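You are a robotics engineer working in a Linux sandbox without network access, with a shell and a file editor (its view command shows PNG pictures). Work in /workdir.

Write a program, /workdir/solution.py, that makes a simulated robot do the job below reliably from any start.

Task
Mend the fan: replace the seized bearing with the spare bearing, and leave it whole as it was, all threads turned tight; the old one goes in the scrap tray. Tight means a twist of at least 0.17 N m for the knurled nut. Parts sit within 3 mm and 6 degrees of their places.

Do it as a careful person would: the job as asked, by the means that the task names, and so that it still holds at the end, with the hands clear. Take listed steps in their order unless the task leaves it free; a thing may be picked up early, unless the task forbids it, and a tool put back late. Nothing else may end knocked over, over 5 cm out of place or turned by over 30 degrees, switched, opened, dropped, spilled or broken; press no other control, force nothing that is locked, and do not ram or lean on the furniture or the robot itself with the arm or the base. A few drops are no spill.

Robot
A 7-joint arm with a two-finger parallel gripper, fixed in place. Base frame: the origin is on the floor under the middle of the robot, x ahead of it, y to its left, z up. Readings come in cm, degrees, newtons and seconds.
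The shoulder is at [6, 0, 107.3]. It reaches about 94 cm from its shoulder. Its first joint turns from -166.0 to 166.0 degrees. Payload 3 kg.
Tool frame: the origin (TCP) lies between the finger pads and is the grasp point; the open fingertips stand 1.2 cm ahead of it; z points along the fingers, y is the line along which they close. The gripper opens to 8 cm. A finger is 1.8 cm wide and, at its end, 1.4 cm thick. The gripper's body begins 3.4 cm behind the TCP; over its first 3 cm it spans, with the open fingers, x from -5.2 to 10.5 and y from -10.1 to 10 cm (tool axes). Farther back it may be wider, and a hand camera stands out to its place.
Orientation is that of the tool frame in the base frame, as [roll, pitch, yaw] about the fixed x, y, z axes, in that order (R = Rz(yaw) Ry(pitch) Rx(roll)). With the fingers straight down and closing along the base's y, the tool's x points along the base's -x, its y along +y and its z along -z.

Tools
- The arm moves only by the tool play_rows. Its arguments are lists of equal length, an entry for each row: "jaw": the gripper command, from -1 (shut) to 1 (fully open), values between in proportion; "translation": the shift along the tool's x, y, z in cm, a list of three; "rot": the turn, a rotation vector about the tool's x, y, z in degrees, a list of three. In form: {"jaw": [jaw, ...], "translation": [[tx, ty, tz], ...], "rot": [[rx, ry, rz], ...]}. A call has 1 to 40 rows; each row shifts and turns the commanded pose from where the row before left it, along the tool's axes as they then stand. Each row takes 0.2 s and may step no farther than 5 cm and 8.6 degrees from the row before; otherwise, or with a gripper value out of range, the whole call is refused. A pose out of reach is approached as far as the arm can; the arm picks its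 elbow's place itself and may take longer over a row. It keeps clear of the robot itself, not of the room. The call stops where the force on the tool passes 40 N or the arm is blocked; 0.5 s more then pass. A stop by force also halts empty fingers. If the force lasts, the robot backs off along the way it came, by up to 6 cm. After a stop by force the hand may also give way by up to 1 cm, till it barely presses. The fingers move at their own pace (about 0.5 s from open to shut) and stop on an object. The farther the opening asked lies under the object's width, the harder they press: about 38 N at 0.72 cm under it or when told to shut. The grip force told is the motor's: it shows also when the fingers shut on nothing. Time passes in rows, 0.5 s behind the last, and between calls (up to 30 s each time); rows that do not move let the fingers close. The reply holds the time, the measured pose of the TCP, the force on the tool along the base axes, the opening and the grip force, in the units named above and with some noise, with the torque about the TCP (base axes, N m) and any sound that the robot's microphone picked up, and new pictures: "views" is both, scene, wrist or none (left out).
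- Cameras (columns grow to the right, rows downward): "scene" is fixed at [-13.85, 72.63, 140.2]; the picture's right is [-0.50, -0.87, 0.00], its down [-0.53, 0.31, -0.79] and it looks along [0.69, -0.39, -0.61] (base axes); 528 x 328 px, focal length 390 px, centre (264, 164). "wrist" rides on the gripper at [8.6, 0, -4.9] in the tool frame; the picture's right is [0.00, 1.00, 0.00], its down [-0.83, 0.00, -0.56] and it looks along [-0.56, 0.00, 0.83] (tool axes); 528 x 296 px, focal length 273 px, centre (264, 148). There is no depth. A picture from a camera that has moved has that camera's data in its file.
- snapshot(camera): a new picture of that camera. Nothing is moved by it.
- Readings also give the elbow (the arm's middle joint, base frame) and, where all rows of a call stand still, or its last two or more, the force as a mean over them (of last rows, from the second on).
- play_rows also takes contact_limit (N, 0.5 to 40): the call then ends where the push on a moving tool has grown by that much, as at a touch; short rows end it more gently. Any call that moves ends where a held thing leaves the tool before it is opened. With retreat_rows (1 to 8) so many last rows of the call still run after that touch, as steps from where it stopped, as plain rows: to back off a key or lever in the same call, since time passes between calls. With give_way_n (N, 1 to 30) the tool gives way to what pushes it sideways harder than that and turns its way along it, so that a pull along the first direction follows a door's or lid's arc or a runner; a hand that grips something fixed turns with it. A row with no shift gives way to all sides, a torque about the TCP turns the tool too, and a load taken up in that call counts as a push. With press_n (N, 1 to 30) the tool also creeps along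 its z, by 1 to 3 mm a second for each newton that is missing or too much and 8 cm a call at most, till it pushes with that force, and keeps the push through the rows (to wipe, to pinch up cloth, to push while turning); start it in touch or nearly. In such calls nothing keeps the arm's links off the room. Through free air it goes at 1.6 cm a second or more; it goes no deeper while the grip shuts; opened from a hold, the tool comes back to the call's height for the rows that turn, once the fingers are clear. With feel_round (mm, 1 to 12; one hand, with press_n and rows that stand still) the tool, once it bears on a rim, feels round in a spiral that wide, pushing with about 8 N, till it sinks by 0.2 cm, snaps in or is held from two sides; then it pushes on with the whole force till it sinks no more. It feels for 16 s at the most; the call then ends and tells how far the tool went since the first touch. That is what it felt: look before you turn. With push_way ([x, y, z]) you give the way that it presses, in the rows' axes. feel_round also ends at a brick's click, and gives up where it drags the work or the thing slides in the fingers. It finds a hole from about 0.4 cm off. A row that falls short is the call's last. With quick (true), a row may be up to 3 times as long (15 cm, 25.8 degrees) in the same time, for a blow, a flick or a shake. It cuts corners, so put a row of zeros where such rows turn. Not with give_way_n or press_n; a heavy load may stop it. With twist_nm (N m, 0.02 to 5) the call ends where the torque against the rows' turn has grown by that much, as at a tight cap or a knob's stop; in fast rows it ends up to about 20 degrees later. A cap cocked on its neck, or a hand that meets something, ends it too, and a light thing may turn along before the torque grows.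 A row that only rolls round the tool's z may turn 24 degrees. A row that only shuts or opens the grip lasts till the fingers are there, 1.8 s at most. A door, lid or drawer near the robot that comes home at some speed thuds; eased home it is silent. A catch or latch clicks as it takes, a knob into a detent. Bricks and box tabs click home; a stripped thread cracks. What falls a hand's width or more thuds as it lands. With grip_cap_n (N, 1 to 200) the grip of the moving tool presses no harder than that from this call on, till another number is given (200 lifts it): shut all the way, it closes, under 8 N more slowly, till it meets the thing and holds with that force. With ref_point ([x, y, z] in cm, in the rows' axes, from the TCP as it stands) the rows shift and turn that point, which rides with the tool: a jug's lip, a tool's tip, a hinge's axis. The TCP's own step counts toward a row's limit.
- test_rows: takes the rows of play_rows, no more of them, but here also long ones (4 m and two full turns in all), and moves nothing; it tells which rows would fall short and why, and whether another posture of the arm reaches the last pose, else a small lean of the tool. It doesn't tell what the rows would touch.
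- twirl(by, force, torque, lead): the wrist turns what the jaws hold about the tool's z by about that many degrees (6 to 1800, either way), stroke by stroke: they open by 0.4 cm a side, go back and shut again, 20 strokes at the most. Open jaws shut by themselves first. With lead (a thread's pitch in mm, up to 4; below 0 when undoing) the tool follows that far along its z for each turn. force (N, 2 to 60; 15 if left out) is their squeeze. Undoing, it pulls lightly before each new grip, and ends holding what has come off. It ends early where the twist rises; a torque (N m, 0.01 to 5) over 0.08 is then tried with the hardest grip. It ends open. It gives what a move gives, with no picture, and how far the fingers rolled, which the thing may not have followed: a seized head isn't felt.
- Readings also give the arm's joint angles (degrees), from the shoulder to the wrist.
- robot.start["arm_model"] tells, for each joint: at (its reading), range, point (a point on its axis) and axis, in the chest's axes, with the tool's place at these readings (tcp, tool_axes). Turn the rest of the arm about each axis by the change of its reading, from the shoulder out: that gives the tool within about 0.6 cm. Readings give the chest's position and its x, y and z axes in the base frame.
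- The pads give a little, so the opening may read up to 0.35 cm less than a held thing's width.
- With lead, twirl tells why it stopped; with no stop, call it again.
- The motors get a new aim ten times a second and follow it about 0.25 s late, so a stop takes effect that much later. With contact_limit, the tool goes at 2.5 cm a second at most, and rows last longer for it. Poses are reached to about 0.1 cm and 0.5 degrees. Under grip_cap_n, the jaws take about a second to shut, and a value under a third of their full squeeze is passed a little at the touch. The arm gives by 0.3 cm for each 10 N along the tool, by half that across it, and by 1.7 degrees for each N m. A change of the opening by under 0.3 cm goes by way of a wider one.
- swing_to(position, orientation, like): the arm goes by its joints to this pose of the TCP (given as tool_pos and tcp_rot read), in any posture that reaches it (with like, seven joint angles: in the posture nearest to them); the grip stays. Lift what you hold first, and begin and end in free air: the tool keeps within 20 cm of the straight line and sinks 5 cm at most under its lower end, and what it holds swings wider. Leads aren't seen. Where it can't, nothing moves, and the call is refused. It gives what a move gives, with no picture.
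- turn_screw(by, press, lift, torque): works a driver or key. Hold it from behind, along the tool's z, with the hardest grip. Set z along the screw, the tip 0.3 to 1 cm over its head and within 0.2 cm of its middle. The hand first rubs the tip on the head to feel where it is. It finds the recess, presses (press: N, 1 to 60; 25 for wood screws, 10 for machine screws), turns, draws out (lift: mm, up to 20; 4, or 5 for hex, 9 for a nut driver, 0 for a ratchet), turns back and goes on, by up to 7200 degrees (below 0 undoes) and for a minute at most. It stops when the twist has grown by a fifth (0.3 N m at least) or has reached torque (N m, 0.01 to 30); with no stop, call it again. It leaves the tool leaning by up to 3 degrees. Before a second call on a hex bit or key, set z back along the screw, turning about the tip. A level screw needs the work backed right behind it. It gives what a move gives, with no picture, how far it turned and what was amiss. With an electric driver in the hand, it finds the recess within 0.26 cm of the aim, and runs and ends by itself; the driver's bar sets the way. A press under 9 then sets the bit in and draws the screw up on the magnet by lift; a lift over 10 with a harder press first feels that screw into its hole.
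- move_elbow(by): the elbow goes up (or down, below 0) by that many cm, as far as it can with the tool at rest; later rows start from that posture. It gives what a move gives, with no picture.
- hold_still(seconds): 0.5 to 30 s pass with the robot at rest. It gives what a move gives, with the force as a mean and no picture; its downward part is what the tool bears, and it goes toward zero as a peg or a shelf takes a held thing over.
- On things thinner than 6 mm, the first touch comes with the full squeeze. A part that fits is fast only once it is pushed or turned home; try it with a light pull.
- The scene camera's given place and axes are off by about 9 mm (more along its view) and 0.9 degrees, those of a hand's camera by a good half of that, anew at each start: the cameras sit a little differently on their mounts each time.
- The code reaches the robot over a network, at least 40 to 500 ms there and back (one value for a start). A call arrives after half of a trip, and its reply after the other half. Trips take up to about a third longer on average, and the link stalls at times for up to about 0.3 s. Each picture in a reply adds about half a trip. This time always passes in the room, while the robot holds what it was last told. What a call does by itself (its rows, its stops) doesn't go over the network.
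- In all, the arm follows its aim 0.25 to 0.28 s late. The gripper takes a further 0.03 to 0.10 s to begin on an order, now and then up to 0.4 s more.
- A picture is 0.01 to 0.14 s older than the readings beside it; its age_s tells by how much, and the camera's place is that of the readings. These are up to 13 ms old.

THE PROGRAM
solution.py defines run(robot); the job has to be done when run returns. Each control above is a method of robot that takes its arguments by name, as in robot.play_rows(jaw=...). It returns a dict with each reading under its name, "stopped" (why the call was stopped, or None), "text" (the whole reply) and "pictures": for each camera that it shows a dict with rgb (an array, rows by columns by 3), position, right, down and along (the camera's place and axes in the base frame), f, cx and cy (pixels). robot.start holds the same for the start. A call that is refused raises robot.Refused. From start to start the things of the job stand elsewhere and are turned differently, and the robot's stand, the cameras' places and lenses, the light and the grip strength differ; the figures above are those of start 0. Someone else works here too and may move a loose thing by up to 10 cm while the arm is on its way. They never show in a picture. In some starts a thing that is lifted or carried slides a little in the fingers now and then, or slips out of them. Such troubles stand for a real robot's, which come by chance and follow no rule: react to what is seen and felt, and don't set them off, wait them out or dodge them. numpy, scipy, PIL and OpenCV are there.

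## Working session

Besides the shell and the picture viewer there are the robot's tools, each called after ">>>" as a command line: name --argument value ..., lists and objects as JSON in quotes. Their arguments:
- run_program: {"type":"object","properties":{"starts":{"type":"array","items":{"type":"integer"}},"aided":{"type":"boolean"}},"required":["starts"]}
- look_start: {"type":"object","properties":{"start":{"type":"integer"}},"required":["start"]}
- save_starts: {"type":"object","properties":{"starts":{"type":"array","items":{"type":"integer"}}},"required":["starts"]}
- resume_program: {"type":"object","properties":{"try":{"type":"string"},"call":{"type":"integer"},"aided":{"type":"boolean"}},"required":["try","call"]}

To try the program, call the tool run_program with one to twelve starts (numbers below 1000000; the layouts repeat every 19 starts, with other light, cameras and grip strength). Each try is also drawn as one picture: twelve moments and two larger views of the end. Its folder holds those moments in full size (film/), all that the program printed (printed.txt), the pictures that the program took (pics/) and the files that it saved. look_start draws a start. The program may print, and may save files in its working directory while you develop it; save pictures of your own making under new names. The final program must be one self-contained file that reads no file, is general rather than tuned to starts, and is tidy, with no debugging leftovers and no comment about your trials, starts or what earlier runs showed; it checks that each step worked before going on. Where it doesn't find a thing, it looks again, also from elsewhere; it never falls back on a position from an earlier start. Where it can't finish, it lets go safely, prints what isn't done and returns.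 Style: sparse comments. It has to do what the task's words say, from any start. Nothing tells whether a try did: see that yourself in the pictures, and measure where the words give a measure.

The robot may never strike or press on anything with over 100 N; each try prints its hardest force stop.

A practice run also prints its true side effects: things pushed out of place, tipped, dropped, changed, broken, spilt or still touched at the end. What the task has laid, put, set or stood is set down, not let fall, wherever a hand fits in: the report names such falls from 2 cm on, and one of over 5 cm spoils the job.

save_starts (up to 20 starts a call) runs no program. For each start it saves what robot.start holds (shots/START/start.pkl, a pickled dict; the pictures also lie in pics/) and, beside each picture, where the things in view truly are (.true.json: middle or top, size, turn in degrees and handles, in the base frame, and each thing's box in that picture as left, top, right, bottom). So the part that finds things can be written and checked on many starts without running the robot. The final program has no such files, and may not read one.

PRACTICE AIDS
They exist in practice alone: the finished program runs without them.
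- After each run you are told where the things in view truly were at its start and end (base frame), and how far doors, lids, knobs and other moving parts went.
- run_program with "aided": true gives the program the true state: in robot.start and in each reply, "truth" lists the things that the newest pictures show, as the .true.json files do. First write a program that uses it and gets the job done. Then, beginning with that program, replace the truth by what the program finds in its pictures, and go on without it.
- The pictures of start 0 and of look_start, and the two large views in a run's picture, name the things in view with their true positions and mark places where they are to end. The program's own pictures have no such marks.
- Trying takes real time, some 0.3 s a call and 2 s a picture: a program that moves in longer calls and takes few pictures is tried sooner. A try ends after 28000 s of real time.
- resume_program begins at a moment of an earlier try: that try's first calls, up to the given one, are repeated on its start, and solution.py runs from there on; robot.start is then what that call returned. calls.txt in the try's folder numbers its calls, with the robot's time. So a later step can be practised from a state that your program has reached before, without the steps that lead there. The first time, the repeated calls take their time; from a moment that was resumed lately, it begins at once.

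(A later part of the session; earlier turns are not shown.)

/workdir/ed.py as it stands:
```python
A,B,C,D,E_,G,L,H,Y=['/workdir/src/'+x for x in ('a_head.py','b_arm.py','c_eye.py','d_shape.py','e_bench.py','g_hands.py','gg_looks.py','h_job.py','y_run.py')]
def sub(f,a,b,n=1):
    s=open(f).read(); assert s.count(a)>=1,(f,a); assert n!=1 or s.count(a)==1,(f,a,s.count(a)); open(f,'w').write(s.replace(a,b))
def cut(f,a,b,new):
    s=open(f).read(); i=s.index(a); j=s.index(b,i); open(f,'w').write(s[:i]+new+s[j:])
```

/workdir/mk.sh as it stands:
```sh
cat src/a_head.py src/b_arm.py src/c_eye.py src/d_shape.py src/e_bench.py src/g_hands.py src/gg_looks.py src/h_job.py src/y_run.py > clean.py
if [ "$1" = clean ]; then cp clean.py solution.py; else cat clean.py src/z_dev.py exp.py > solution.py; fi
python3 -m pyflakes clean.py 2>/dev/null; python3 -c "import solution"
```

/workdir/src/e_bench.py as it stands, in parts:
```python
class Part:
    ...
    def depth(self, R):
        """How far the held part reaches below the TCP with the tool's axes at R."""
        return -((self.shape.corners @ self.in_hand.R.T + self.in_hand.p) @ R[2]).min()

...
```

>>> run_program --starts '[94,102,112,113,114,115,116,117,118,119,120,121]'

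```text
start 94: the program ran to its end; ended at 1047 s after 409 calls; force stops 0; side effects: none; picture: runs/036_start94/film.png
truly, at the start (base frame, cm): exhaust fan motor middle [39.5, -20.1, 80.3], turned -122.0 degrees; end shield middle [37.9, -19.1, 81.5], turned -122.0 degrees; knurled nut middle [40.8, -14.6, 81.4], turned -122.0 degrees; fan impeller middle [37.9, -19.1, 86.2], turned -122.0 degrees; tray top [51.0, 5.0, 74.4], turned -90.0 degrees; fan leaflet middle [68.8, -25.7, 87.3], turned -105.0 degrees; scrap tray middle [51.0, 5.0, 75.2], turned -90.0 degrees
truly, at the end (base frame, cm): exhaust fan motor middle [39.5, -20.0, 80.3], turned -122.0 degrees; end shield middle [37.9, -19.0, 81.5], turned -122.0 degrees; knurled nut middle [40.8, -14.6, 81.4], turned -175.0 degrees; knurled nut middle [35.2, -23.5, 81.4], turned 130.0 degrees; fan impeller middle [38.0, -19.0, 86.2], turned -122.0 degrees; seized bearing middle [50.9, 5.9, 74.8], turned 0.0 degrees; tray top [51.0, 5.0, 74.4], turned -90.0 degrees; fan leaflet middle [68.8, -25.7, 87.3], turned -105.0 degrees; scrap tray middle [51.0, 5.0, 75.2], turned -90.0 degrees
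409 The fan is mended and the seized bearing lies in the scrap tray.

start 102: the program ran to its end; ended at 1081 s after 406 calls; force stops 0; side effects: none; picture: runs/036_start102/film.png
truly, at the start (base frame, cm): exhaust fan motor middle [23.2, 52.0, 80.3], turned -58.0 degrees; end shield middle [21.6, 51.1, 81.5], turned -58.0 degrees; spare bearing middle [44.2, 52.6, 74.4], turned -169.0 degrees; knurled nut middle [18.8, 55.6, 81.4], turned -58.0 degrees; fan impeller middle [21.6, 51.1, 86.2], turned -58.0 degrees; tray top [0.0, 61.0, 74.4], turned 0.0 degrees; scrap tray middle [0.0, 61.0, 75.2], turned 0.0 degrees
truly, at the end (base frame, cm): exhaust fan motor middle [23.0, 52.0, 80.3], turned -58.0 degrees; end shield middle [21.5, 51.1, 81.5], turned -58.0 degrees; knurled nut middle [18.7, 55.6, 81.4], turned 177.0 degrees; knurled nut middle [24.3, 46.6, 81.4], turned -87.0 degrees; fan impeller middle [21.5, 51.1, 86.2], turned -58.0 degrees; fan leaflet middle [27.8, 81.7, 87.3], turned -2.0 degrees; scrap tray middle [0.0, 61.0, 75.2], turned 0.0 degrees
406 The fan is mended and the seized bearing lies in the scrap tray.

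start 112: the program ran to its end; ended at 1381 s after 617 calls; force stops 0; side effects: none; picture: runs/036_start112/film.png
truly, at the start (base frame, cm): exhaust fan motor middle [32.0, 54.5, 80.3], turned -16.0 degrees; end shield middle [31.5, 52.8, 81.5], turned -16.0 degrees; spare bearing middle [51.0, 47.5, 74.4], turned -160.0 degrees; knurled nut middle [26.4, 54.2, 81.4], turned -16.0 degrees; fan impeller middle [31.5, 52.8, 86.2], turned -16.0 degrees; tray top [18.4, 74.9, 74.4], turned -45.0 degrees
truly, at the end (base frame, cm): exhaust fan motor middle [31.9, 54.6, 80.3], turned -15.0 degrees; end shield middle [31.4, 52.9, 81.5], turned -15.0 degrees; knurled nut middle [26.3, 54.2, 81.4], turned -56.0 degrees; knurled nut middle [36.6, 51.5, 81.4], turned -94.0 degrees; fan impeller middle [31.5, 52.9, 86.2], turned -15.0 degrees; seized bearing middle [17.8, 75.5, 74.8], turned -121.0 degrees; tray top [18.4, 74.9, 74.4], turned -45.0 degrees; fan leaflet middle [49.5, 72.4, 87.3], turned -50.0 degrees; scrap tray middle [18.4, 74.9, 75.2], turned -45.0 degrees
79 Trying to take off the impeller: the impeller slipped out of the fingers.
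420 Trying to screw on the second nut: the nut slipped out of the fingers.
563 Trying to fit the impeller: the impeller slipped out of the fingers.
617 The fan is mended and the seized bearing lies in the scrap tray.

start 113: the program ran to its end; ended at 1209 s after 430 calls; force stops 0; side effects: none; picture: runs/036_start113/film.png
truly, at the start (base frame, cm): exhaust fan motor middle [39.5, -20.1, 80.3], turned -122.0 degrees; end shield middle [37.9, -19.1, 81.5], turned -122.0 degrees; spare bearing middle [36.7, -34.3, 74.4], turned 63.0 degrees; knurled nut middle [40.8, -14.6, 81.4], turned -122.0 degrees; knurled nut middle [35.1, -23.6, 81.4], turned -122.0 degrees; fan impeller middle [37.9, -19.1, 86.2], turned -122.0 degrees; tray top [51.0, 5.0, 74.4], turned -90.0 degrees; scrap tray middle [51.0, 5.0, 75.2], turned -90.0 degrees
truly, at the end (base frame, cm): exhaust fan motor middle [39.4, -20.0, 80.3], turned -122.0 degrees; end shield middle [37.9, -19.1, 81.5], turned -122.0 degrees; knurled nut middle [40.7, -14.5, 81.4], turned 133.0 degrees; knurled nut middle [35.1, -23.5, 81.4], turned -155.0 degrees; fan impeller middle [37.9, -19.0, 86.2], turned -122.0 degrees; seized bearing middle [50.8, 5.8, 74.8], turned 0.0 degrees; tray top [51.0, 5.0, 74.4], turned -90.0 degrees; fan leaflet middle [68.8, -25.7, 87.3], turned -105.0 degrees; scrap tray middle [51.0, 5.0, 75.2], turned -90.0 degrees
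430 The fan is mended and the seized bearing lies in the scrap tray.

start 114: the program ran to its end; ended at 1000 s after 413 calls; force stops 0; side effects: none; picture: runs/036_start114/film.png
truly, at the start (base frame, cm): exhaust fan motor middle [55.0, 31.8, 80.3], turned 10.0 degrees; end shield middle [55.3, 30.0, 81.5], turned 10.0 degrees; spare bearing middle [46.1, 45.2, 74.4], turned 171.0 degrees; knurled nut middle [50.1, 29.1, 81.4], turned 10.0 degrees; fan impeller middle [55.3, 30.0, 86.2], turned 10.0 degrees; tray top [32.5, 60.8, 74.4], turned -45.0 degrees
truly, at the end (base frame, cm): exhaust fan motor middle [55.0, 31.7, 80.3], turned 10.0 degrees; end shield middle [55.4, 29.9, 81.5], turned 10.0 degrees; knurled nut middle [50.1, 29.0, 81.4], turned -32.0 degrees; knurled nut middle [60.6, 30.8, 81.4], turned -55.0 degrees; fan impeller middle [55.3, 29.9, 86.2], turned 10.0 degrees; seized bearing middle [31.0, 61.9, 74.8], turned 34.0 degrees; tray top [32.5, 60.8, 74.4], turned -45.0 degrees; fan leaflet middle [65.2, 57.4, 87.3], turned -49.0 degrees
413 The fan is mended and the seized bearing lies in the scrap tray.

start 115: the program ran to its end; ended at 1197 s after 465 calls; force stops 0; side effects: none; picture: runs/036_start115/film.png
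truly, at the start (base frame, cm): exhaust fan motor middle [28.0, 51.4, 80.3], turned -79.0 degrees; end shield middle [26.2, 51.1, 81.5], turned -79.0 degrees; spare bearing middle [48.8, 38.1, 74.4], turned 22.0 degrees; knurled nut middle [25.2, 56.3, 81.4], turned -79.0 degrees; knurled nut middle [27.2, 45.9, 81.4], turned -79.0 degrees; fan impeller middle [26.2, 51.1, 86.2], turned -79.0 degrees; tray top [0.0, 56.0, 74.4], turned 0.0 degrees; scrap tray middle [0.0, 56.0, 75.2], turned 0.0 degrees
truly, at the end (base frame, cm): exhaust fan motor middle [27.8, 51.3, 80.3], turned -78.0 degrees; end shield middle [26.0, 51.0, 81.5], turned -79.0 degrees; knurled nut middle [24.9, 56.1, 81.4], turned -67.0 degrees; knurled nut middle [27.1, 45.7, 81.4], turned -113.0 degrees; fan impeller middle [26.0, 50.9, 86.2], turned -78.0 degrees; seized bearing middle [-0.8, 55.9, 74.8], turned -85.0 degrees; tray top [0.0, 56.0, 74.4], turned 0.0 degrees; fan leaflet middle [32.2, 74.4, 87.3], turned 6.0 degrees; scrap tray middle [0.0, 56.0, 75.2], turned 0.0 degrees
284 Trying to fit the end shield: the end shield slipped out of the fingers.
465 The fan is mended and the seized bearing lies in the scrap tray.

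start 116: the program ran to its end; ended at 1069 s after 446 calls; force stops 0; side effects: none; picture: runs/036_start116/film.png
truly, at the start (base frame, cm): exhaust fan motor middle [36.4, 56.1, 80.3], turned 10.0 degrees; end shield middle [36.7, 54.3, 81.5], turned 10.0 degrees; spare bearing middle [33.9, 69.5, 74.4], turned 27.0 degrees; knurled nut middle [31.5, 53.4, 81.4], turned 10.0 degrees; fan impeller middle [36.7, 54.3, 86.2], turned 10.0 degrees; tray top [10.0, 66.0, 74.4], turned 0.0 degrees; scrap tray middle [10.0, 66.0, 75.2], turned 0.0 degrees
truly, at the end (base frame, cm): exhaust fan motor middle [36.5, 56.1, 80.3], turned 11.0 degrees; end shield middle [36.8, 54.3, 81.5], turned 10.0 degrees; knurled nut middle [31.6, 53.3, 81.4], turned -7.0 degrees; knurled nut middle [42.0, 55.3, 81.4], turned 57.0 degrees; fan impeller middle [36.8, 54.3, 86.2], turned 11.0 degrees; seized bearing middle [9.2, 66.1, 74.8], turned -44.0 degrees; tray top [10.0, 66.0, 74.4], turned 0.0 degrees; fan leaflet middle [32.7, 84.9, 87.3], turned -2.0 degrees; scrap tray middle [10.0, 66.0, 75.2], turned 0.0 degrees
446 The fan is mended and the seized bearing lies in the scrap tray.

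start 117: the program ran to its end; ended at 1101 s after 414 calls; force stops 0; side effects: none; picture: runs/036_start117/film.png
truly, at the start (base frame, cm): exhaust fan motor middle [42.0, 50.8, 80.3], turned -115.0 degrees; end shield middle [40.3, 51.5, 81.5], turned -115.0 degrees; spare bearing middle [63.7, 27.7, 74.4], turned 96.0 degrees; knurled nut middle [42.6, 56.4, 81.4], turned -115.0 degrees; knurled nut middle [38.1, 46.7, 81.4], turned -115.0 degrees; fan impeller middle [40.3, 51.5, 86.2], turned -115.0 degrees; tray top [32.5, 74.9, 74.4], turned -45.0 degrees
truly, at the end (base frame, cm): exhaust fan motor middle [42.0, 50.8, 80.3], turned -114.0 degrees; end shield middle [40.4, 51.5, 81.5], turned -114.0 degrees; knurled nut middle [42.5, 56.3, 81.4], turned -87.0 degrees; knurled nut middle [38.2, 46.6, 81.4], turned -150.0 degrees; fan impeller middle [40.4, 51.5, 86.2], turned -114.0 degrees; seized bearing middle [31.9, 75.3, 74.8], turned -135.0 degrees; tray top [32.5, 74.9, 74.4], turned -45.0 degrees; fan leaflet middle [69.7, 64.3, 87.3], turned -35.0 degrees; scrap tray middle [32.5, 74.9, 75.2], turned -45.0 degrees
414 The fan is mended and the seized bearing lies in the scrap tray.

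start 118: the program ran to its end; ended at 1044 s after 416 calls; force stops 0; side effects: none; picture: runs/036_start118/film.png
truly, at the start (base frame, cm): exhaust fan motor middle [30.5, 57.2, 80.3], turned 22.0 degrees; end shield middle [31.2, 55.5, 81.5], turned 22.0 degrees; spare bearing middle [43.4, 34.5, 74.4], turned 2.0 degrees; knurled nut middle [26.2, 53.5, 81.4], turned 22.0 degrees; fan impeller middle [31.2, 55.5, 86.2], turned 22.0 degrees; tray top [10.0, 56.0, 74.4], turned 0.0 degrees
truly, at the end (base frame, cm): exhaust fan motor middle [30.5, 57.1, 80.3], turned 22.0 degrees; end shield middle [31.2, 55.4, 81.5], turned 22.0 degrees; knurled nut middle [26.3, 53.5, 81.4], turned 52.0 degrees; knurled nut middle [36.1, 57.4, 81.4], turned 51.0 degrees; fan impeller middle [31.2, 55.4, 86.2], turned 22.0 degrees; seized bearing middle [9.1, 56.0, 74.8], turned -45.0 degrees; tray top [10.0, 56.0, 74.4], turned 0.0 degrees; fan leaflet middle [41.1, 78.8, 87.3], turned 0.0 degrees; scrap tray middle [10.0, 56.0, 75.2], turned 0.0 degrees
416 The fan is mended and the seized bearing lies in the scrap tray.

start 119: the program ran to its end; ended at 1234 s after 490 calls; force stops 0; side effects: none; picture: runs/036_start119/film.png
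truly, at the start (base frame, cm): exhaust fan motor middle [30.2, 38.7, 80.3], turned 19.0 degrees; end shield middle [30.8, 37.0, 81.5], turned 19.0 degrees; spare bearing middle [16.8, 52.1, 74.4], turned 19.0 degrees; knurled nut middle [25.8, 35.3, 81.4], turned 19.0 degrees; knurled nut middle [35.8, 38.6, 81.4], turned 19.0 degrees; fan impeller middle [30.8, 36.9, 86.2], turned 19.0 degrees; tray top [0.0, 51.0, 74.4], turned 0.0 degrees; scrap tray middle [0.0, 51.0, 75.2], turned 0.0 degrees
truly, at the end (base frame, cm): exhaust fan motor middle [30.3, 38.6, 80.3], turned 18.0 degrees; end shield middle [30.9, 36.9, 81.5], turned 17.0 degrees; knurled nut middle [25.8, 35.3, 81.4], turned 48.0 degrees; fan impeller middle [30.9, 36.9, 86.2], turned 17.0 degrees; seized bearing middle [-1.2, 51.1, 74.8], turned 90.0 degrees; tray top [0.0, 51.0, 74.4], turned 0.0 degrees; fan leaflet middle [42.2, 69.8, 87.3], turned 7.0 degrees; scrap tray middle [0.0, 51.0, 75.2], turned 0.0 degrees
215 Trying to fit the spare bearing: the fingers closed to 0.0 cm, not on the spare bearing.
490 The fan is mended and the seized bearing lies in the scrap tray.

start 120: the program ran to its end; ended at 1112 s after 429 calls; force stops 0; side effects: none; picture: runs/036_start120/film.png
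truly, at the start (base frame, cm): exhaust fan motor middle [28.7, 52.3, 80.3], turned 18.0 degrees; end shield middle [29.2, 50.5, 81.5], turned 18.0 degrees; knurled nut middle [24.2, 48.9, 81.4], turned 18.0 degrees; fan impeller middle [29.2, 50.5, 86.2], turned 18.0 degrees; tray top [5.0, 61.0, 74.4], turned 0.0 degrees
truly, at the end (base frame, cm): exhaust fan motor middle [28.8, 52.2, 80.3], turned 18.0 degrees; end shield middle [29.3, 50.5, 81.5], turned 18.0 degrees; knurled nut middle [24.3, 48.8, 81.4], turned -17.0 degrees; knurled nut middle [34.4, 52.1, 81.4], turned -16.0 degrees; fan impeller middle [29.3, 50.5, 86.2], turned 18.0 degrees; seized bearing middle [4.3, 60.8, 74.8], turned 61.0 degrees; tray top [5.0, 61.0, 74.4], turned 0.0 degrees; fan leaflet middle [41.2, 77.0, 87.3], turned 2.0 degrees; scrap tray middle [5.0, 61.0, 75.2], turned 0.0 degrees
323 Trying to screw on the second nut: the fingers closed to 0.0 cm, not on the nut.
429 The fan is mended and the seized bearing lies in the scrap tray.

start 121: the program ran to its end; ended at 1019 s after 424 calls; force stops 0; side effects: none; picture: runs/036_start121/film.png
truly, at the start (base frame, cm): exhaust fan motor middle [23.2, 52.0, 80.3], turned -58.0 degrees; end shield middle [21.6, 51.1, 81.5], turned -58.0 degrees; spare bearing middle [44.2, 52.6, 74.4], turned -169.0 degrees; knurled nut middle [18.9, 55.6, 81.4], turned -58.0 degrees; fan impeller middle [21.6, 51.1, 86.2], turned -58.0 degrees; tray top [0.0, 61.0, 74.4], turned 0.0 degrees; scrap tray middle [0.0, 61.0, 75.2], turned 0.0 degrees
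truly, at the end (base frame, cm): exhaust fan motor middle [23.1, 52.0, 80.3], turned -57.0 degrees; end shield middle [21.6, 51.0, 81.5], turned -57.0 degrees; knurled nut middle [18.7, 55.5, 81.4], turned 179.0 degrees; knurled nut middle [24.4, 46.6, 81.4], turned 176.0 degrees; fan impeller middle [21.6, 51.0, 86.2], turned -57.0 degrees; fan leaflet middle [27.8, 81.7, 87.3], turned -2.0 degrees; scrap tray middle [0.0, 61.0, 75.2], turned 0.0 degrees
424 The fan is mended and the seized bearing lies in the scrap tray.
```

```bash
cd /workdir && python3 lg.py 036_start112 v | sed -n '/^\(1[5-9]\|[2-8][0-9]\|4[12][0-9]\|56[0-9]\|57[0-9]\) /p' | cut -c1-170; python3 lg.py 036_start112 20 80 | awk 'NR<14 || NR>62' | cut -c1-120
```

```text
17 * place_motor True [31.54 52.77 74.01] t0.0 tilt0 s0.00
17 * lift_of -0.01 | impeller/fan [31.54 52.77 84.59] t56.3 tilt0 s0.64
27    heard: pop
79    stopped in row 4: the held thing left the tool; the commanded pose is now the measured one
79 !! Trying to take off the impeller: the impeller slipped out of the fingers.
84 * candidates [[54.1  29.02 74.01] t31.7 tilt0 s0.30, [60.1  28.62 74.01] t18.1 tilt0 s0.09, [46.9  23.82 74.01] t0.0 tilt0 s0.09, [56.9  23.42 74.01] t49.8 tilt0 s0.09
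86 * candidates [[53.9  29.22 74.01] t36.2 tilt0 s0.28] | impeller/lost [48.1  33.42 78.61] t40.1 tilt0 s0.00
86 * look_closer [53.86 29.03 74.04] t34.5 tilt0 s0.79 | impeller/lost [48.1  33.42 78.61] t40.1 tilt0 s0.00 7s
86 * search None | impeller/table [53.86 29.03 74.04] t34.5 tilt0 s0.79 17s
88 * place_motor True [31.52 52.79 74.01] t-15.6 tilt0 s0.58
418 * see_held True | nut/hand [45.13 40.63 74.01] t-103.4 tilt0 s0.69 ih[-0.03  0.    1.81] s
420    stopped in row 6: the held thing left the tool; the commanded pose is now the measured one
420 !! Trying to screw on the second nut: the nut slipped out of the fingers.
425 * candidates [[49.97 41.94 74.01] t0.0 tilt0 s0.21] | nut/lost [45.07 40.64 88.04] t-103.4 tilt0 s0.00
427 * candidates [[50.27 41.94 74.01] t0.0 tilt0 s0.25] | nut/lost [45.07 40.64 88.04] t-103.4 tilt0 s0.00
427 * look_closer [49.99 41.94 75.72] t180.0 tilt180 s0.58 | nut/lost [45.07 40.64 88.04] t-103.4 tilt0 s0.00 7s
427 * search None | nut/table [49.99 41.94 75.72] t180.0 tilt180 s0.58 17s
561 * see_held True | impeller/hand [53.78 29.   74.04] t34.5 tilt0 s0.76 ih[-0.02  0.02  3.42] s
563    stopped in row 6: the held thing left the tool; the commanded pose is now the measured one
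563 !! Trying to fit the impeller: the impeller slipped out of the fingers.
568 * candidates [[53.34 28.34 74.01] t31.7 tilt0 s0.38, [46.54 23.14 74.01] t0.0 tilt0 s0.09, [54.54 34.74 74.01] t49.8 tilt0 s0.09, [60.14 29.14 74.01] t9.0 tilt0 s0.08
570 * candidates [[53.54 28.54 74.01] t31.7 tilt0 s0.31] | impeller/lost [53.74 29.14 87.72] t34.6 tilt1 s0.00
570 * look_closer [53.47 28.36 74.02] t33.0 tilt0 s0.80 | impeller/lost [53.74 29.14 87.72] t34.6 tilt1 s0.00
570 * search None | impeller/table [53.47 28.36 74.02] t33.0 tilt0 s0.80 11s
572 * see_part True | impeller/table [53.45 28.36 74.02] t33.0 tilt0 s0.76
20 1  p[31.58 52.72 88.06] f[-1.5 0.4 0.4] w5.99 g0.1
21 1  p[31.47 52.77 88.03] f[-0.2 0.3 0.1] w5.99 g0.1
22 1  p[31.47 52.77 88.05] f[-0.2 -1.2 -0.6] w5.99 g0.0
23 1  p[31.61 52.84 87.96] f[-0.2 0.0 -0.1] w5.99 g0.1
24 1  p[31.56 52.72 88.06] f[0.9 -0.1 -0.4] w5.99 g0.1
25 1  p[31.53 52.8 88.02] f[0.7 0.4 1.1] w5.99 g0.1
> close_on<grip_on_fan<pull_impeller
26 3 {cap30.0} p[31.53 52.79 88.02] F[0.05 -0.02 0.06] w3.67 g27.3
> pull_off<pull_impeller<take_off
27 16 {c22.0} p[31.51 52.85 89.63] f[0.6 -0.2 -0.6] w3.67 g27.9 heardpop
> rise<pull_off<pull_impeller
28 3  p[31.42 52.83 90.84] f[0.6 -0.2 -0.1] w3.67 g26.7
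> set_down<park<take_off
61 17 {c2.5} p[44.97 24.23 77.95] f[0.4 0.3 0.4] w3.61 g26.3 row 2TOUCH
> set_down<park<take_off
62 3  p[44.93 24.18 80.97] f[-0.8 0.8 0.1] w3.61 g25.7
63 test every row is in reach
> rise<set_down<park
64 1  p[44.92 24.21 81.98] f[-0.9 0.0 -0.4] w3.61 g25.9
> set_down<park<take_off
65 6  p[52.44 37.8 81.96] f[0.4 -0.7 0.5] w3.61 g25.9
66 2  p[52.54 37.81 80.4] f[0.1 -0.1 0.4] w3.61 g26.0
> lower<set_down<park
67 7 {c4.0} p[52.72 37.82 77.95] f[0.2 -0.2 -0.1] w3.61 g26.1
68 17 {c2.5} p[52.72 37.81 77.95] f[-0.9 0.6 -0.5] w3.61 g26.2 row 3TOUCH
> set_down<park<take_off
69 3  p[52.65 37.74 80.97] f[-0.1 0.1 -0.1] w3.61 g25.5
> rise<park<take_off
70 1  p[52.68 37.74 81.95] f[0.3 -0.8 -0.5] w3.61 g26.0
> park<take_off<remove_impeller
71 9  p[52.79 37.73 93.96] f[-0.2 1.4 -0.5] w3.61 g26.1
> set_down<park<take_off
72 test every row is in reach
73 6  p[57.06 27.47 82.08] f[-0.2 -0.3 -0.5] w3.61 g26.1
74 2  p[56.92 27.15 80.32] f[0.1 0.6 0.1] w3.61 g26.0
> lower<set_down<park
75 6 {c4.0} p[56.9 27.06 77.98] f[0.6 0.6 0.0] w3.61 g26.1 row 6TOUCH
> set_down<park<take_off
76 3  p[56.87 26.95 81.01] f[-1.0 -0.8 -1.2] w3.61 g25.9
77 test every row is in reach
> rise<set_down<park
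78 1  p[56.83 26.96 81.78] f[1.1 0.4 -1.0] w3.61 g26.6
> set_down<park<take_off
79 4  p[48.1 33.42 82.02] f[-0.2 0.0 -0.2] w0.02 g24.3 row 4the held thing left the tool
!! Trying to take off the impeller: the impeller slipped out of the fingers.
> recover
80 2  p[48.1 33.42 82.02] F[0.24 0.08 -0.25] w3.5 g0.0
> rise<recover
```

```bash
cd /workdir && python3 lg.py 036_start112 28 42 r m | grep -v "^>" | cut -c1-150
```

```text
28 3  p[31.42 52.83 90.84] r[-179.9 0.1 -115.5] f[0.6 -0.2 -0.1] M[0.02 0.0 0.01] w3.67 g26.7
29 test every row is in reach
30 7  p[40.7 34.61 90.86] r[179.8 -0.2 -124.9] f[0.2 0.7 -1.3] M[-0.06 -0.02 -0.01] w3.61 g26.5
31 7  p[40.5 35.02 80.4] r[-179.8 -0.1 -124.9] f[-0.5 0.5 0.0] M[-0.02 -0.03 -0.01] w3.61 g25.9
32 7 {c4.0} p[40.39 34.89 78.01] r[-179.8 -0.2 -124.9] f[0.7 0.0 -1.4] M[0.01 -0.02 0.0] w3.61 g26.3
33 17 {c2.5} p[40.39 34.89 77.97] r[-179.8 -0.2 -124.9] f[-0.5 0.6 1.3] M[0.01 -0.01 0.0] w3.61 g26.1 row 3TOUCH
34 3  p[40.37 34.89 81.05] r[-179.8 -0.2 -124.9] f[-0.2 0.0 -0.9] M[0.01 0.02 0.0] w3.61 g26.4
35 test every row is in reach
36 4  p[40.31 34.79 87.33] r[-179.8 -0.3 -124.8] f[0.1 0.0 -0.7] M[0.03 0.01 -0.01] w3.61 g26.2
37 12  p[12.04 54.37 87.53] r[180.0 0.4 -66.5] f[0.1 -0.1 -0.6] M[-0.02 -0.01 -0.01] w3.61 g26.1
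38 5  p[12.18 54.26 80.35] r[-179.7 -0.1 -66.1] f[-0.6 -0.2 -0.8] M[0.0 -0.01 0.0] w3.61 g26.1
39 7 {c4.0} p[12.21 54.26 78.04] r[-179.7 -0.1 -66.1] f[-0.4 0.9 -0.6] M[0.0 0.02 -0.01] w3.61 g26.4
40 18 {c2.5} p[12.19 54.26 77.97] r[-179.7 -0.1 -66.1] f[0.6 -0.9 -0.5] M[0.0 0.04 -0.03] w3.61 g26.1 row 3TOUCH
41 3  p[12.28 54.1 80.84] r[-179.7 -0.1 -66.1] f[-0.7 0.3 -1.0] M[0.02 0.02 0.02] w3.61 g26.2
42 test every row is in reach
```

```bash
cd /workdir && cat > v/e7.py <<'EOF'
from ed import *
sub(E_,"""        return -((self.shape.corners @ self.in_hand.R.T + self.in_hand.p) @ R[2]).min()""",
"""        return -min((self.shape.corners @ self.in_hand.R.T @ R[2]).min(), 0.0) - self.in_hand.p @ R[2]""")
EOF
python3 - < v/e7.py && sh mk.sh && sed -n '/^class Shape/,/^class Pose/p' src/d_shape.py
```

```text
class Shape:
    """A thing made of upright drums and level bars, with further rings and lines drawn on it."""

    def __init__(self, drums=(), bars=(), rings=(), lines=(), level=0.0, radius=0.0, period=0):
        self.level, self.radius, self.period = level, radius, period  # of its outline from above
        self.drums = list(drums)  # x, radius, bottom, top
        self.bars = list(bars)  # direction, from, to, half width, bottom, top
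        self.rings = list(rings)  # x, radius, height
        self.lines = [np.array(line, float) for line in lines]

    def carrying(self, other, x, z):
        return Shape(self.drums + [(a + x, r, low + z, high + z) for a, r, low, high in other.drums],
                     self.bars + [(*bar[:4], bar[4] + z, bar[5] + z) for bar in other.bars],
                     self.rings + [(a + x, r, h + z) for a, r, h in other.rings],
                     self.lines + [line + (x, 0.0, z) for line in other.lines], self.level, self.radius, self.period)

    @cached_property
    def corners(self):
        rims = [post(np.array([x, 0.0, low]), r, high - low) for x, r, low, high in self.drums]
        return np.concatenate(rims + self.lines)

    def edges(self, eye, spacing):
        """Points on the edges that are in sight from the eye, and the edges' directions there."""
        lines = list(self.lines)
        rings = self.rings + [(x, r, z) for x, r, *ends in self.drums for z in ends]
        for x, r, low, high in self.drums:
            way = eye[:2] - (x, 0.0)
            spread = np.degrees(np.arccos(min(r / max(np.linalg.norm(way), 1e-6), 1.0)))
            for side in (-1, 1):
                foot = r * heading(bearing_of(way) + side * spread) + (x, 0.0, 0.0)
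                lines.append(np.array([foot + low * UP, foot + high * UP]))
        for way, near, far, half, *ends in self.bars:
            lines += [np.array([(near, -half, z), (far, -half, z), (far, half, z), (near, half, z)]) @ turn('z', way).T
                      for z in ends]
        points, ways = [], []
        for x, r, z in rings:
            a = np.linspace(0, 2 * np.pi, max(8, int(2 * np.pi * r / spacing)), endpoint=False)
            points.append(np.c_[x + r * np.cos(a), r * np.sin(a), np.full(len(a), z)])
            ways.append(np.c_[-np.sin(a), np.cos(a), np.zeros(len(a))])
        for a, b in (pair for line in lines for pair in zip(line, line[1:])):
            n = max(1, int(np.linalg.norm(b - a) / spacing))
            points.append(a + np.outer((np.arange(n) + 0.5) / n, b - a))
            ways.append(np.tile((b - a) / np.linalg.norm(b - a), (n, 1)))
        points, ways = np.concatenate(points), np.concatenate(ways)
        shown = ~self.hides(points, eye)
        return points[shown], ways[shown]

    def hides(self, points, eye, skin=0.04):
        rays = eye - points
        rays[np.abs(rays) < 1e-6] = 1e-6
        hidden = np.zeros(len(points), bool)
        for x, r, low, high in self.drums:
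            enter, leave = np.sort([(low + skin - points[:, 2]) / rays[:, 2], (high - skin - points[:, 2]) / rays[:, 2]], 0)
            off, enter = points[:, :2] - (x, 0.0), np.maximum(enter, 0.0)
            nearest = np.clip(-np.sum(off * rays[:, :2], 1) / np.sum(rays[:, :2] ** 2, 1), enter, leave)
            hidden |= (enter < leave) & (np.hypot(*(off + nearest[:, None] * rays[:, :2]).T) < r - skin)
        for way, near, far, half, low, high in self.bars:
            axes = turn('z', way)
            sides = np.array([(near + skin, skin - half, low + skin), (far - skin, half - skin, high - skin)])
            enter, leave = np.sort((sides[:, None] - points @ axes) / (rays @ axes), 0)
            hidden |= np.maximum(enter.max(1), 0.0) < leave.min(1)
        return hidden


class Pose:
```

>>> run_program --starts '[122,123,124,125,126,127,128,129,130,131,132,133]'

```text
start 122: the program ran to its end; ended at 1166 s after 479 calls; force stops 0; side effects: none; picture: runs/037_start122/film.png
truly, at the start (base frame, cm): exhaust fan motor middle [25.9, 48.8, 80.3], turned -9.0 degrees; end shield middle [25.7, 47.1, 81.5], turned -9.0 degrees; spare bearing middle [29.3, 61.0, 74.4], turned -13.0 degrees; knurled nut middle [20.4, 47.9, 81.4], turned -9.0 degrees; knurled nut middle [30.9, 46.2, 81.4], turned -9.0 degrees; fan impeller middle [25.7, 47.0, 86.2], turned -9.0 degrees; tray top [5.0, 56.0, 74.4], turned 0.0 degrees; scrap tray middle [5.0, 56.0, 75.2], turned 0.0 degrees
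truly, at the end (base frame, cm): exhaust fan motor middle [26.1, 48.6, 80.3], turned -10.0 degrees; end shield middle [25.8, 46.8, 81.5], turned -10.0 degrees; knurled nut middle [20.6, 47.8, 81.4], turned 29.0 degrees; knurled nut middle [31.0, 45.8, 81.4], turned -68.0 degrees; fan impeller middle [25.8, 46.8, 86.2], turned -11.0 degrees; seized bearing middle [4.3, 55.9, 74.8], turned 90.0 degrees; tray top [5.0, 56.0, 74.4], turned 0.0 degrees; fan leaflet middle [35.9, 75.3, 87.3], turned 0.0 degrees; scrap tray middle [5.0, 56.0, 75.2], turned 0.0 degrees
479 The fan is mended and the seized bearing lies in the scrap tray.

start 123: the program ran to its end; ended at 1077 s after 444 calls; force stops 0; side effects: none; picture: runs/037_start123/film.png
truly, at the start (base frame, cm): exhaust fan motor middle [40.6, 48.2, 80.3], turned -17.0 degrees; end shield middle [40.1, 46.5, 81.5], turned -17.0 degrees; spare bearing middle [54.1, 34.8, 74.4], turned -68.0 degrees; knurled nut middle [35.0, 48.0, 81.4], turned -17.0 degrees; fan impeller middle [40.1, 46.5, 86.2], turned -17.0 degrees; tray top [5.0, 51.0, 74.4], turned 0.0 degrees
truly, at the end (base frame, cm): exhaust fan motor middle [40.7, 48.1, 80.3], turned -16.0 degrees; end shield middle [40.2, 46.4, 81.5], turned -17.0 degrees; knurled nut middle [35.1, 47.9, 81.4], turned -50.0 degrees; knurled nut middle [45.2, 44.9, 81.4], turned 28.0 degrees; fan impeller middle [40.2, 46.4, 86.2], turned -17.0 degrees; seized bearing middle [4.4, 50.9, 74.8], turned -76.0 degrees; tray top [5.0, 51.0, 74.4], turned 0.0 degrees; fan leaflet middle [46.9, 71.9, 87.3], turned 6.0 degrees
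444 The fan is mended and the seized bearing lies in the scrap tray.

start 124: the program ran to its end; ended at 1229 s after 485 calls; force stops 0; side effects: none; picture: runs/037_start124/film.png
truly, at the start (base frame, cm): exhaust fan motor middle [30.7, 56.0, 80.3], turned -39.0 degrees; end shield middle [29.5, 54.6, 81.5], turned -39.0 degrees; spare bearing middle [61.2, 54.3, 74.4], turned 11.0 degrees; knurled nut middle [25.4, 57.9, 81.4], turned -39.0 degrees; fan impeller middle [29.5, 54.6, 86.2], turned -39.0 degrees; tray top [5.0, 61.0, 74.4], turned 0.0 degrees; scrap tray middle [5.0, 61.0, 75.2], turned 0.0 degrees
truly, at the end (base frame, cm): exhaust fan motor middle [30.4, 56.0, 80.3], turned -39.0 degrees; end shield middle [29.3, 54.6, 81.5], turned -39.0 degrees; knurled nut middle [25.1, 57.9, 81.4], turned -53.0 degrees; knurled nut middle [33.4, 51.2, 81.4], turned 49.0 degrees; fan impeller middle [29.3, 54.6, 86.2], turned -39.0 degrees; seized bearing middle [4.3, 60.9, 74.8], turned -84.0 degrees; fan leaflet middle [45.2, 81.9, 87.3], turned 5.0 degrees; scrap tray middle [5.0, 61.0, 75.2], turned 0.0 degrees
300 Trying to screw on the first nut: the nut slipped out of the fingers.
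485 The fan is mended and the seized bearing lies in the scrap tray.

start 125: the program ran to its end; ended at 1134 s after 437 calls; force stops 0; side effects: none; picture: runs/037_start125/film.png
truly, at the start (base frame, cm): exhaust fan motor middle [53.2, -31.4, 80.3], turned -94.0 degrees; end shield middle [51.4, -31.2, 81.5], turned -94.0 degrees; spare bearing middle [34.8, -27.2, 74.4], turned 13.0 degrees; knurled nut middle [51.8, -26.0, 81.4], turned -94.0 degrees; fan impeller middle [51.4, -31.2, 86.2], turned -94.0 degrees; tray top [51.0, 5.0, 74.4], turned -90.0 degrees; scrap tray middle [51.0, 5.0, 75.2], turned -90.0 degrees; fan leaflet middle [74.1, -30.4, 87.3], turned -90.0 degrees
truly, at the end (base frame, cm): exhaust fan motor middle [52.9, -31.5, 80.3], turned -95.0 degrees; end shield middle [51.1, -31.4, 81.5], turned -96.0 degrees; knurled nut middle [51.6, -26.1, 81.4], turned -131.0 degrees; knurled nut middle [50.7, -36.7, 81.4], turned -135.0 degrees; fan impeller middle [51.1, -31.4, 86.2], turned -95.0 degrees; seized bearing middle [50.9, 6.0, 74.8], turned -151.0 degrees; tray top [51.0, 5.0, 74.4], turned -90.0 degrees; fan leaflet middle [74.1, -30.4, 87.3], turned -90.0 degrees
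437 The fan is mended and the seized bearing lies in the scrap tray.

start 126: the program ran to its end; ended at 1113 s after 468 calls; force stops 0; side effects: none; picture: runs/037_start126/film.png
truly, at the start (base frame, cm): exhaust fan motor middle [27.9, 45.8, 80.3], turned 8.0 degrees; end shield middle [28.1, 44.0, 81.5], turned 8.0 degrees; spare bearing middle [41.1, 58.5, 74.4], turned 21.0 degrees; knurled nut middle [22.9, 43.3, 81.4], turned 8.0 degrees; fan impeller middle [28.1, 44.0, 86.2], turned 8.0 degrees; tray top [0.0, 56.0, 74.4], turned 0.0 degrees; fan leaflet middle [31.4, 77.9, 87.3], turned 0.0 degrees
truly, at the end (base frame, cm): exhaust fan motor middle [27.8, 45.8, 80.3], turned 8.0 degrees; end shield middle [28.0, 43.9, 81.5], turned 8.0 degrees; knurled nut middle [22.8, 43.2, 81.4], turned 55.0 degrees; knurled nut middle [33.3, 44.7, 81.4], turned 57.0 degrees; fan impeller middle [28.0, 44.0, 86.2], turned 7.0 degrees; seized bearing middle [-1.0, 55.9, 74.8], turned 90.0 degrees; tray top [0.0, 56.0, 74.4], turned 0.0 degrees; fan leaflet middle [31.4, 77.9, 87.3], turned 0.0 degrees; scrap tray middle [0.0, 56.0, 75.2], turned 0.0 degrees
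468 The fan is mended and the seized bearing lies in the scrap tray.

start 127: the program ran to its end; ended at 1211 s after 436 calls; force stops 0; side effects: none; picture: runs/037_start127/film.png
truly, at the start (base frame, cm): exhaust fan motor middle [51.8, 31.5, 80.3], turned -6.0 degrees; end shield middle [51.6, 29.7, 81.5], turned -6.0 degrees; spare bearing middle [70.3, 13.5, 74.4], turned 157.0 degrees; knurled nut middle [46.3, 30.2, 81.4], turned -6.0 degrees; fan impeller middle [51.6, 29.7, 86.2], turned -6.0 degrees; tray top [39.6, 60.8, 74.4], turned -45.0 degrees; scrap tray middle [39.6, 60.8, 75.2], turned -45.0 degrees
truly, at the end (base frame, cm): exhaust fan motor middle [51.8, 31.4, 80.3], turned -6.0 degrees; end shield middle [51.6, 29.6, 81.5], turned -6.0 degrees; knurled nut middle [46.3, 30.2, 81.4], turned 5.0 degrees; knurled nut middle [56.9, 29.1, 81.4], turned -36.0 degrees; fan impeller middle [51.6, 29.6, 86.2], turned -6.0 degrees; seized bearing middle [39.0, 61.2, 74.8], turned 31.0 degrees; tray top [39.6, 60.8, 74.4], turned -45.0 degrees; fan leaflet middle [71.5, 56.9, 87.3], turned -48.0 degrees; scrap tray middle [39.6, 60.8, 75.2], turned -45.0 degrees
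436 The fan is mended and the seized bearing lies in the scrap tray.

start 128: the program ran to its end; ended at 1071 s after 410 calls; force stops 0; side effects: none; picture: runs/037_start128/film.png
truly, at the start (base frame, cm): exhaust fan motor middle [38.7, 71.5, 80.3], turned -30.0 degrees; end shield middle [37.8, 69.9, 81.5], turned -30.0 degrees; spare bearing middle [60.2, 54.5, 74.4], turned -162.0 degrees; fan impeller middle [37.8, 69.9, 86.2], turned -30.0 degrees; tray top [10.0, 76.0, 74.4], turned 0.0 degrees; scrap tray middle [10.0, 76.0, 75.2], turned 0.0 degrees
truly, at the end (base frame, cm): exhaust fan motor middle [38.5, 71.2, 80.3], turned -30.0 degrees; end shield middle [37.5, 69.6, 81.5], turned -31.0 degrees; knurled nut middle [33.0, 72.3, 81.4], turned -66.0 degrees; knurled nut middle [42.1, 67.0, 81.4], turned 6.0 degrees; fan impeller middle [37.5, 69.7, 86.2], turned -30.0 degrees; seized bearing middle [9.0, 75.9, 74.8], turned -91.0 degrees; tray top [10.0, 76.0, 74.4], turned 0.0 degrees; fan leaflet middle [51.9, 97.8, 87.3], turned -1.0 degrees; scrap tray middle [10.0, 76.0, 75.2], turned 0.0 degrees
410 The fan is mended and the seized bearing lies in the scrap tray.

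start 129: the program ran to its end; ended at 1170 s after 458 calls; force stops 0; side effects: none; picture: runs/037_start129/film.png
truly, at the start (base frame, cm): exhaust fan motor middle [38.1, 52.2, 80.3], turned 16.0 degrees; end shield middle [38.6, 50.4, 81.5], turned 16.0 degrees; spare bearing middle [21.9, 35.9, 74.4], turned 88.0 degrees; knurled nut middle [33.5, 49.0, 81.4], turned 16.0 degrees; fan impeller middle [38.6, 50.4, 86.2], turned 16.0 degrees; tray top [0.0, 51.0, 74.4], turned 0.0 degrees; scrap tray middle [0.0, 51.0, 75.2], turned 0.0 degrees
truly, at the end (base frame, cm): exhaust fan motor middle [38.3, 52.3, 80.3], turned 15.0 degrees; end shield middle [38.8, 50.5, 81.5], turned 15.0 degrees; knurled nut middle [33.6, 49.1, 81.4], turned -9.0 degrees; knurled nut middle [43.9, 51.9, 81.4], turned 54.0 degrees; fan impeller middle [38.7, 50.5, 86.2], turned 14.0 degrees; seized bearing middle [-0.7, 51.0, 74.8], turned 43.0 degrees; tray top [0.0, 51.0, 74.4], turned 0.0 degrees; fan leaflet middle [28.2, 73.3, 87.3], turned 1.0 degrees
458 The fan is mended and the seized bearing lies in the scrap tray.

start 130: the program ran to its end; ended at 1059 s after 443 calls; force stops 0; side effects: none; picture: runs/037_start130/film.png
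truly, at the start (base frame, cm): exhaust fan motor middle [16.3, 51.7, 80.3], turned -10.0 degrees; end shield middle [16.0, 49.9, 81.5], turned -10.0 degrees; spare bearing middle [56.3, 52.8, 74.4], turned -167.0 degrees; knurled nut middle [10.8, 50.9, 81.4], turned -10.0 degrees; fan impeller middle [16.0, 49.9, 86.2], turned -10.0 degrees; tray top [0.0, 61.0, 74.4], turned 0.0 degrees; scrap tray middle [0.0, 61.0, 75.2], turned 0.0 degrees; fan leaflet middle [44.7, 79.0, 87.3], turned 5.0 degrees
truly, at the end (base frame, cm): exhaust fan motor middle [16.3, 51.5, 80.3], turned -11.0 degrees; end shield middle [16.0, 49.7, 81.5], turned -11.0 degrees; knurled nut middle [10.8, 50.7, 81.4], turned -48.0 degrees; knurled nut middle [21.2, 48.7, 81.4], turned -42.0 degrees; fan impeller middle [16.0, 49.7, 86.2], turned -11.0 degrees; seized bearing middle [-0.8, 60.8, 74.8], turned 90.0 degrees; tray top [0.0, 61.0, 74.4], turned 0.0 degrees; scrap tray middle [0.0, 61.0, 75.2], turned 0.0 degrees
443 The fan is mended and the seized bearing lies in the scrap tray.

start 131: the program ran to its end; ended at 1210 s after 476 calls; force stops 0; side effects: none; picture: runs/037_start131/film.png
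truly, at the start (base frame, cm): exhaust fan motor middle [32.0, 54.5, 80.3], turned -16.0 degrees; end shield middle [31.5, 52.8, 81.5], turned -16.0 degrees; spare bearing middle [51.0, 47.5, 74.4], turned -160.0 degrees; knurled nut middle [26.4, 54.2, 81.4], turned -16.0 degrees; fan impeller middle [31.5, 52.8, 86.2], turned -16.0 degrees; tray top [18.4, 74.9, 74.4], turned -45.0 degrees
truly, at the end (base frame, cm): exhaust fan motor middle [32.1, 54.4, 80.3], turned -16.0 degrees; end shield middle [31.6, 52.7, 81.5], turned -16.0 degrees; knurled nut middle [26.5, 54.1, 81.4], turned -28.0 degrees; knurled nut middle [36.7, 51.2, 81.4], turned -33.0 degrees; fan impeller middle [31.6, 52.7, 86.2], turned -16.0 degrees; seized bearing middle [17.6, 75.6, 74.8], turned -121.0 degrees; tray top [18.4, 74.9, 74.4], turned -45.0 degrees; fan leaflet middle [49.5, 72.4, 87.3], turned -50.0 degrees; scrap tray middle [18.4, 74.9, 75.2], turned -45.0 degrees
476 The fan is mended and the seized bearing lies in the scrap tray.

start 132: the program ran to its end; ended at 1228 s after 456 calls; force stops 0; side effects: none; picture: runs/037_start132/film.png
truly, at the start (base frame, cm): exhaust fan motor middle [39.5, -20.1, 80.3], turned -122.0 degrees; end shield middle [37.9, -19.1, 81.5], turned -122.0 degrees; knurled nut middle [40.8, -14.6, 81.4], turned -122.0 degrees; fan impeller middle [37.9, -19.1, 86.2], turned -122.0 degrees; tray top [51.0, 5.0, 74.4], turned -90.0 degrees; scrap tray middle [51.0, 5.0, 75.2], turned -90.0 degrees; fan leaflet middle [68.8, -25.7, 87.3], turned -105.0 degrees
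truly, at the end (base frame, cm): exhaust fan motor middle [39.3, -20.0, 80.3], turned -122.0 degrees; end shield middle [37.8, -19.0, 81.5], turned -122.0 degrees; knurled nut middle [40.6, -14.5, 81.4], turned -120.0 degrees; fan impeller middle [37.8, -19.0, 86.2], turned -122.0 degrees; seized bearing middle [51.1, 5.4, 74.8], turned 0.0 degrees; tray top [51.0, 5.0, 74.4], turned -90.0 degrees; fan leaflet middle [68.8, -25.7, 87.3], turned -105.0 degrees; scrap tray middle [51.0, 5.0, 75.2], turned -90.0 degrees
146 Trying to take off the second nut: the nut slipped out of the fingers.
456 The fan is mended and the seized bearing lies in the scrap tray.

start 133: the program ran to its end; ended at 1070 s after 433 calls; force stops 0; side effects: none; picture: runs/037_start133/film.png
truly, at the start (base frame, cm): exhaust fan motor middle [55.0, 31.8, 80.3], turned 10.0 degrees; end shield middle [55.3, 30.0, 81.5], turned 10.0 degrees; spare bearing middle [46.1, 45.2, 74.4], turned 171.0 degrees; knurled nut middle [50.1, 29.1, 81.4], turned 10.0 degrees; knurled nut middle [60.5, 31.0, 81.4], turned 10.0 degrees; fan impeller middle [55.3, 30.0, 86.2], turned 10.0 degrees; tray top [32.5, 60.8, 74.4], turned -45.0 degrees
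truly, at the end (base frame, cm): exhaust fan motor middle [54.9, 31.7, 80.3], turned 8.0 degrees; end shield middle [55.2, 29.9, 81.5], turned 8.0 degrees; knurled nut middle [49.9, 29.2, 81.4], turned -112.0 degrees; knurled nut middle [60.4, 30.6, 81.4], turned 4.0 degrees; fan impeller middle [55.2, 29.9, 86.2], turned 7.0 degrees; seized bearing middle [32.1, 61.3, 74.8], turned 32.0 degrees; tray top [32.5, 60.8, 74.4], turned -45.0 degrees; fan leaflet middle [65.2, 57.4, 87.3], turned -49.0 degrees
433 The fan is mended and the seized bearing lies in the scrap tray.
```

```bash
cd /workdir && ls && cat mk.sh && wc -l src/* clean.py solution.py
```

```text
clean.py
dev.py
ed.py
exp.py
lg.py
lib0.py
mk.sh
old
pics
runs
sheet.py
shots
show.sh
solution.py
src
st.py
start0
t1.py
t2.py
t3.py
t_b.py
t_cal.py
t_fing.py
t_fing2.py
t_joint.py
v
cat src/a_head.py src/b_arm.py src/c_eye.py src/d_shape.py src/e_bench.py src/g_hands.py src/gg_looks.py src/h_job.py src/y_run.py > clean.py
if [ "$1" = clean ]; then cp clean.py solution.py; else cat clean.py src/z_dev.py exp.py > solution.py; fi
python3 -m pyflakes clean.py 2>/dev/null; python3 -c "import solution"
    51 src/a_head.py
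   111 src/b_arm.py
   220 src/c_eye.py
   237 src/d_shape.py
   218 src/e_bench.py
   196 src/g_hands.py
   268 src/gg_looks.py
   399 src/h_job.py
    20 src/y_run.py
    78 src/z_dev.py
  1720 clean.py
  1798 solution.py
  5316 total
```

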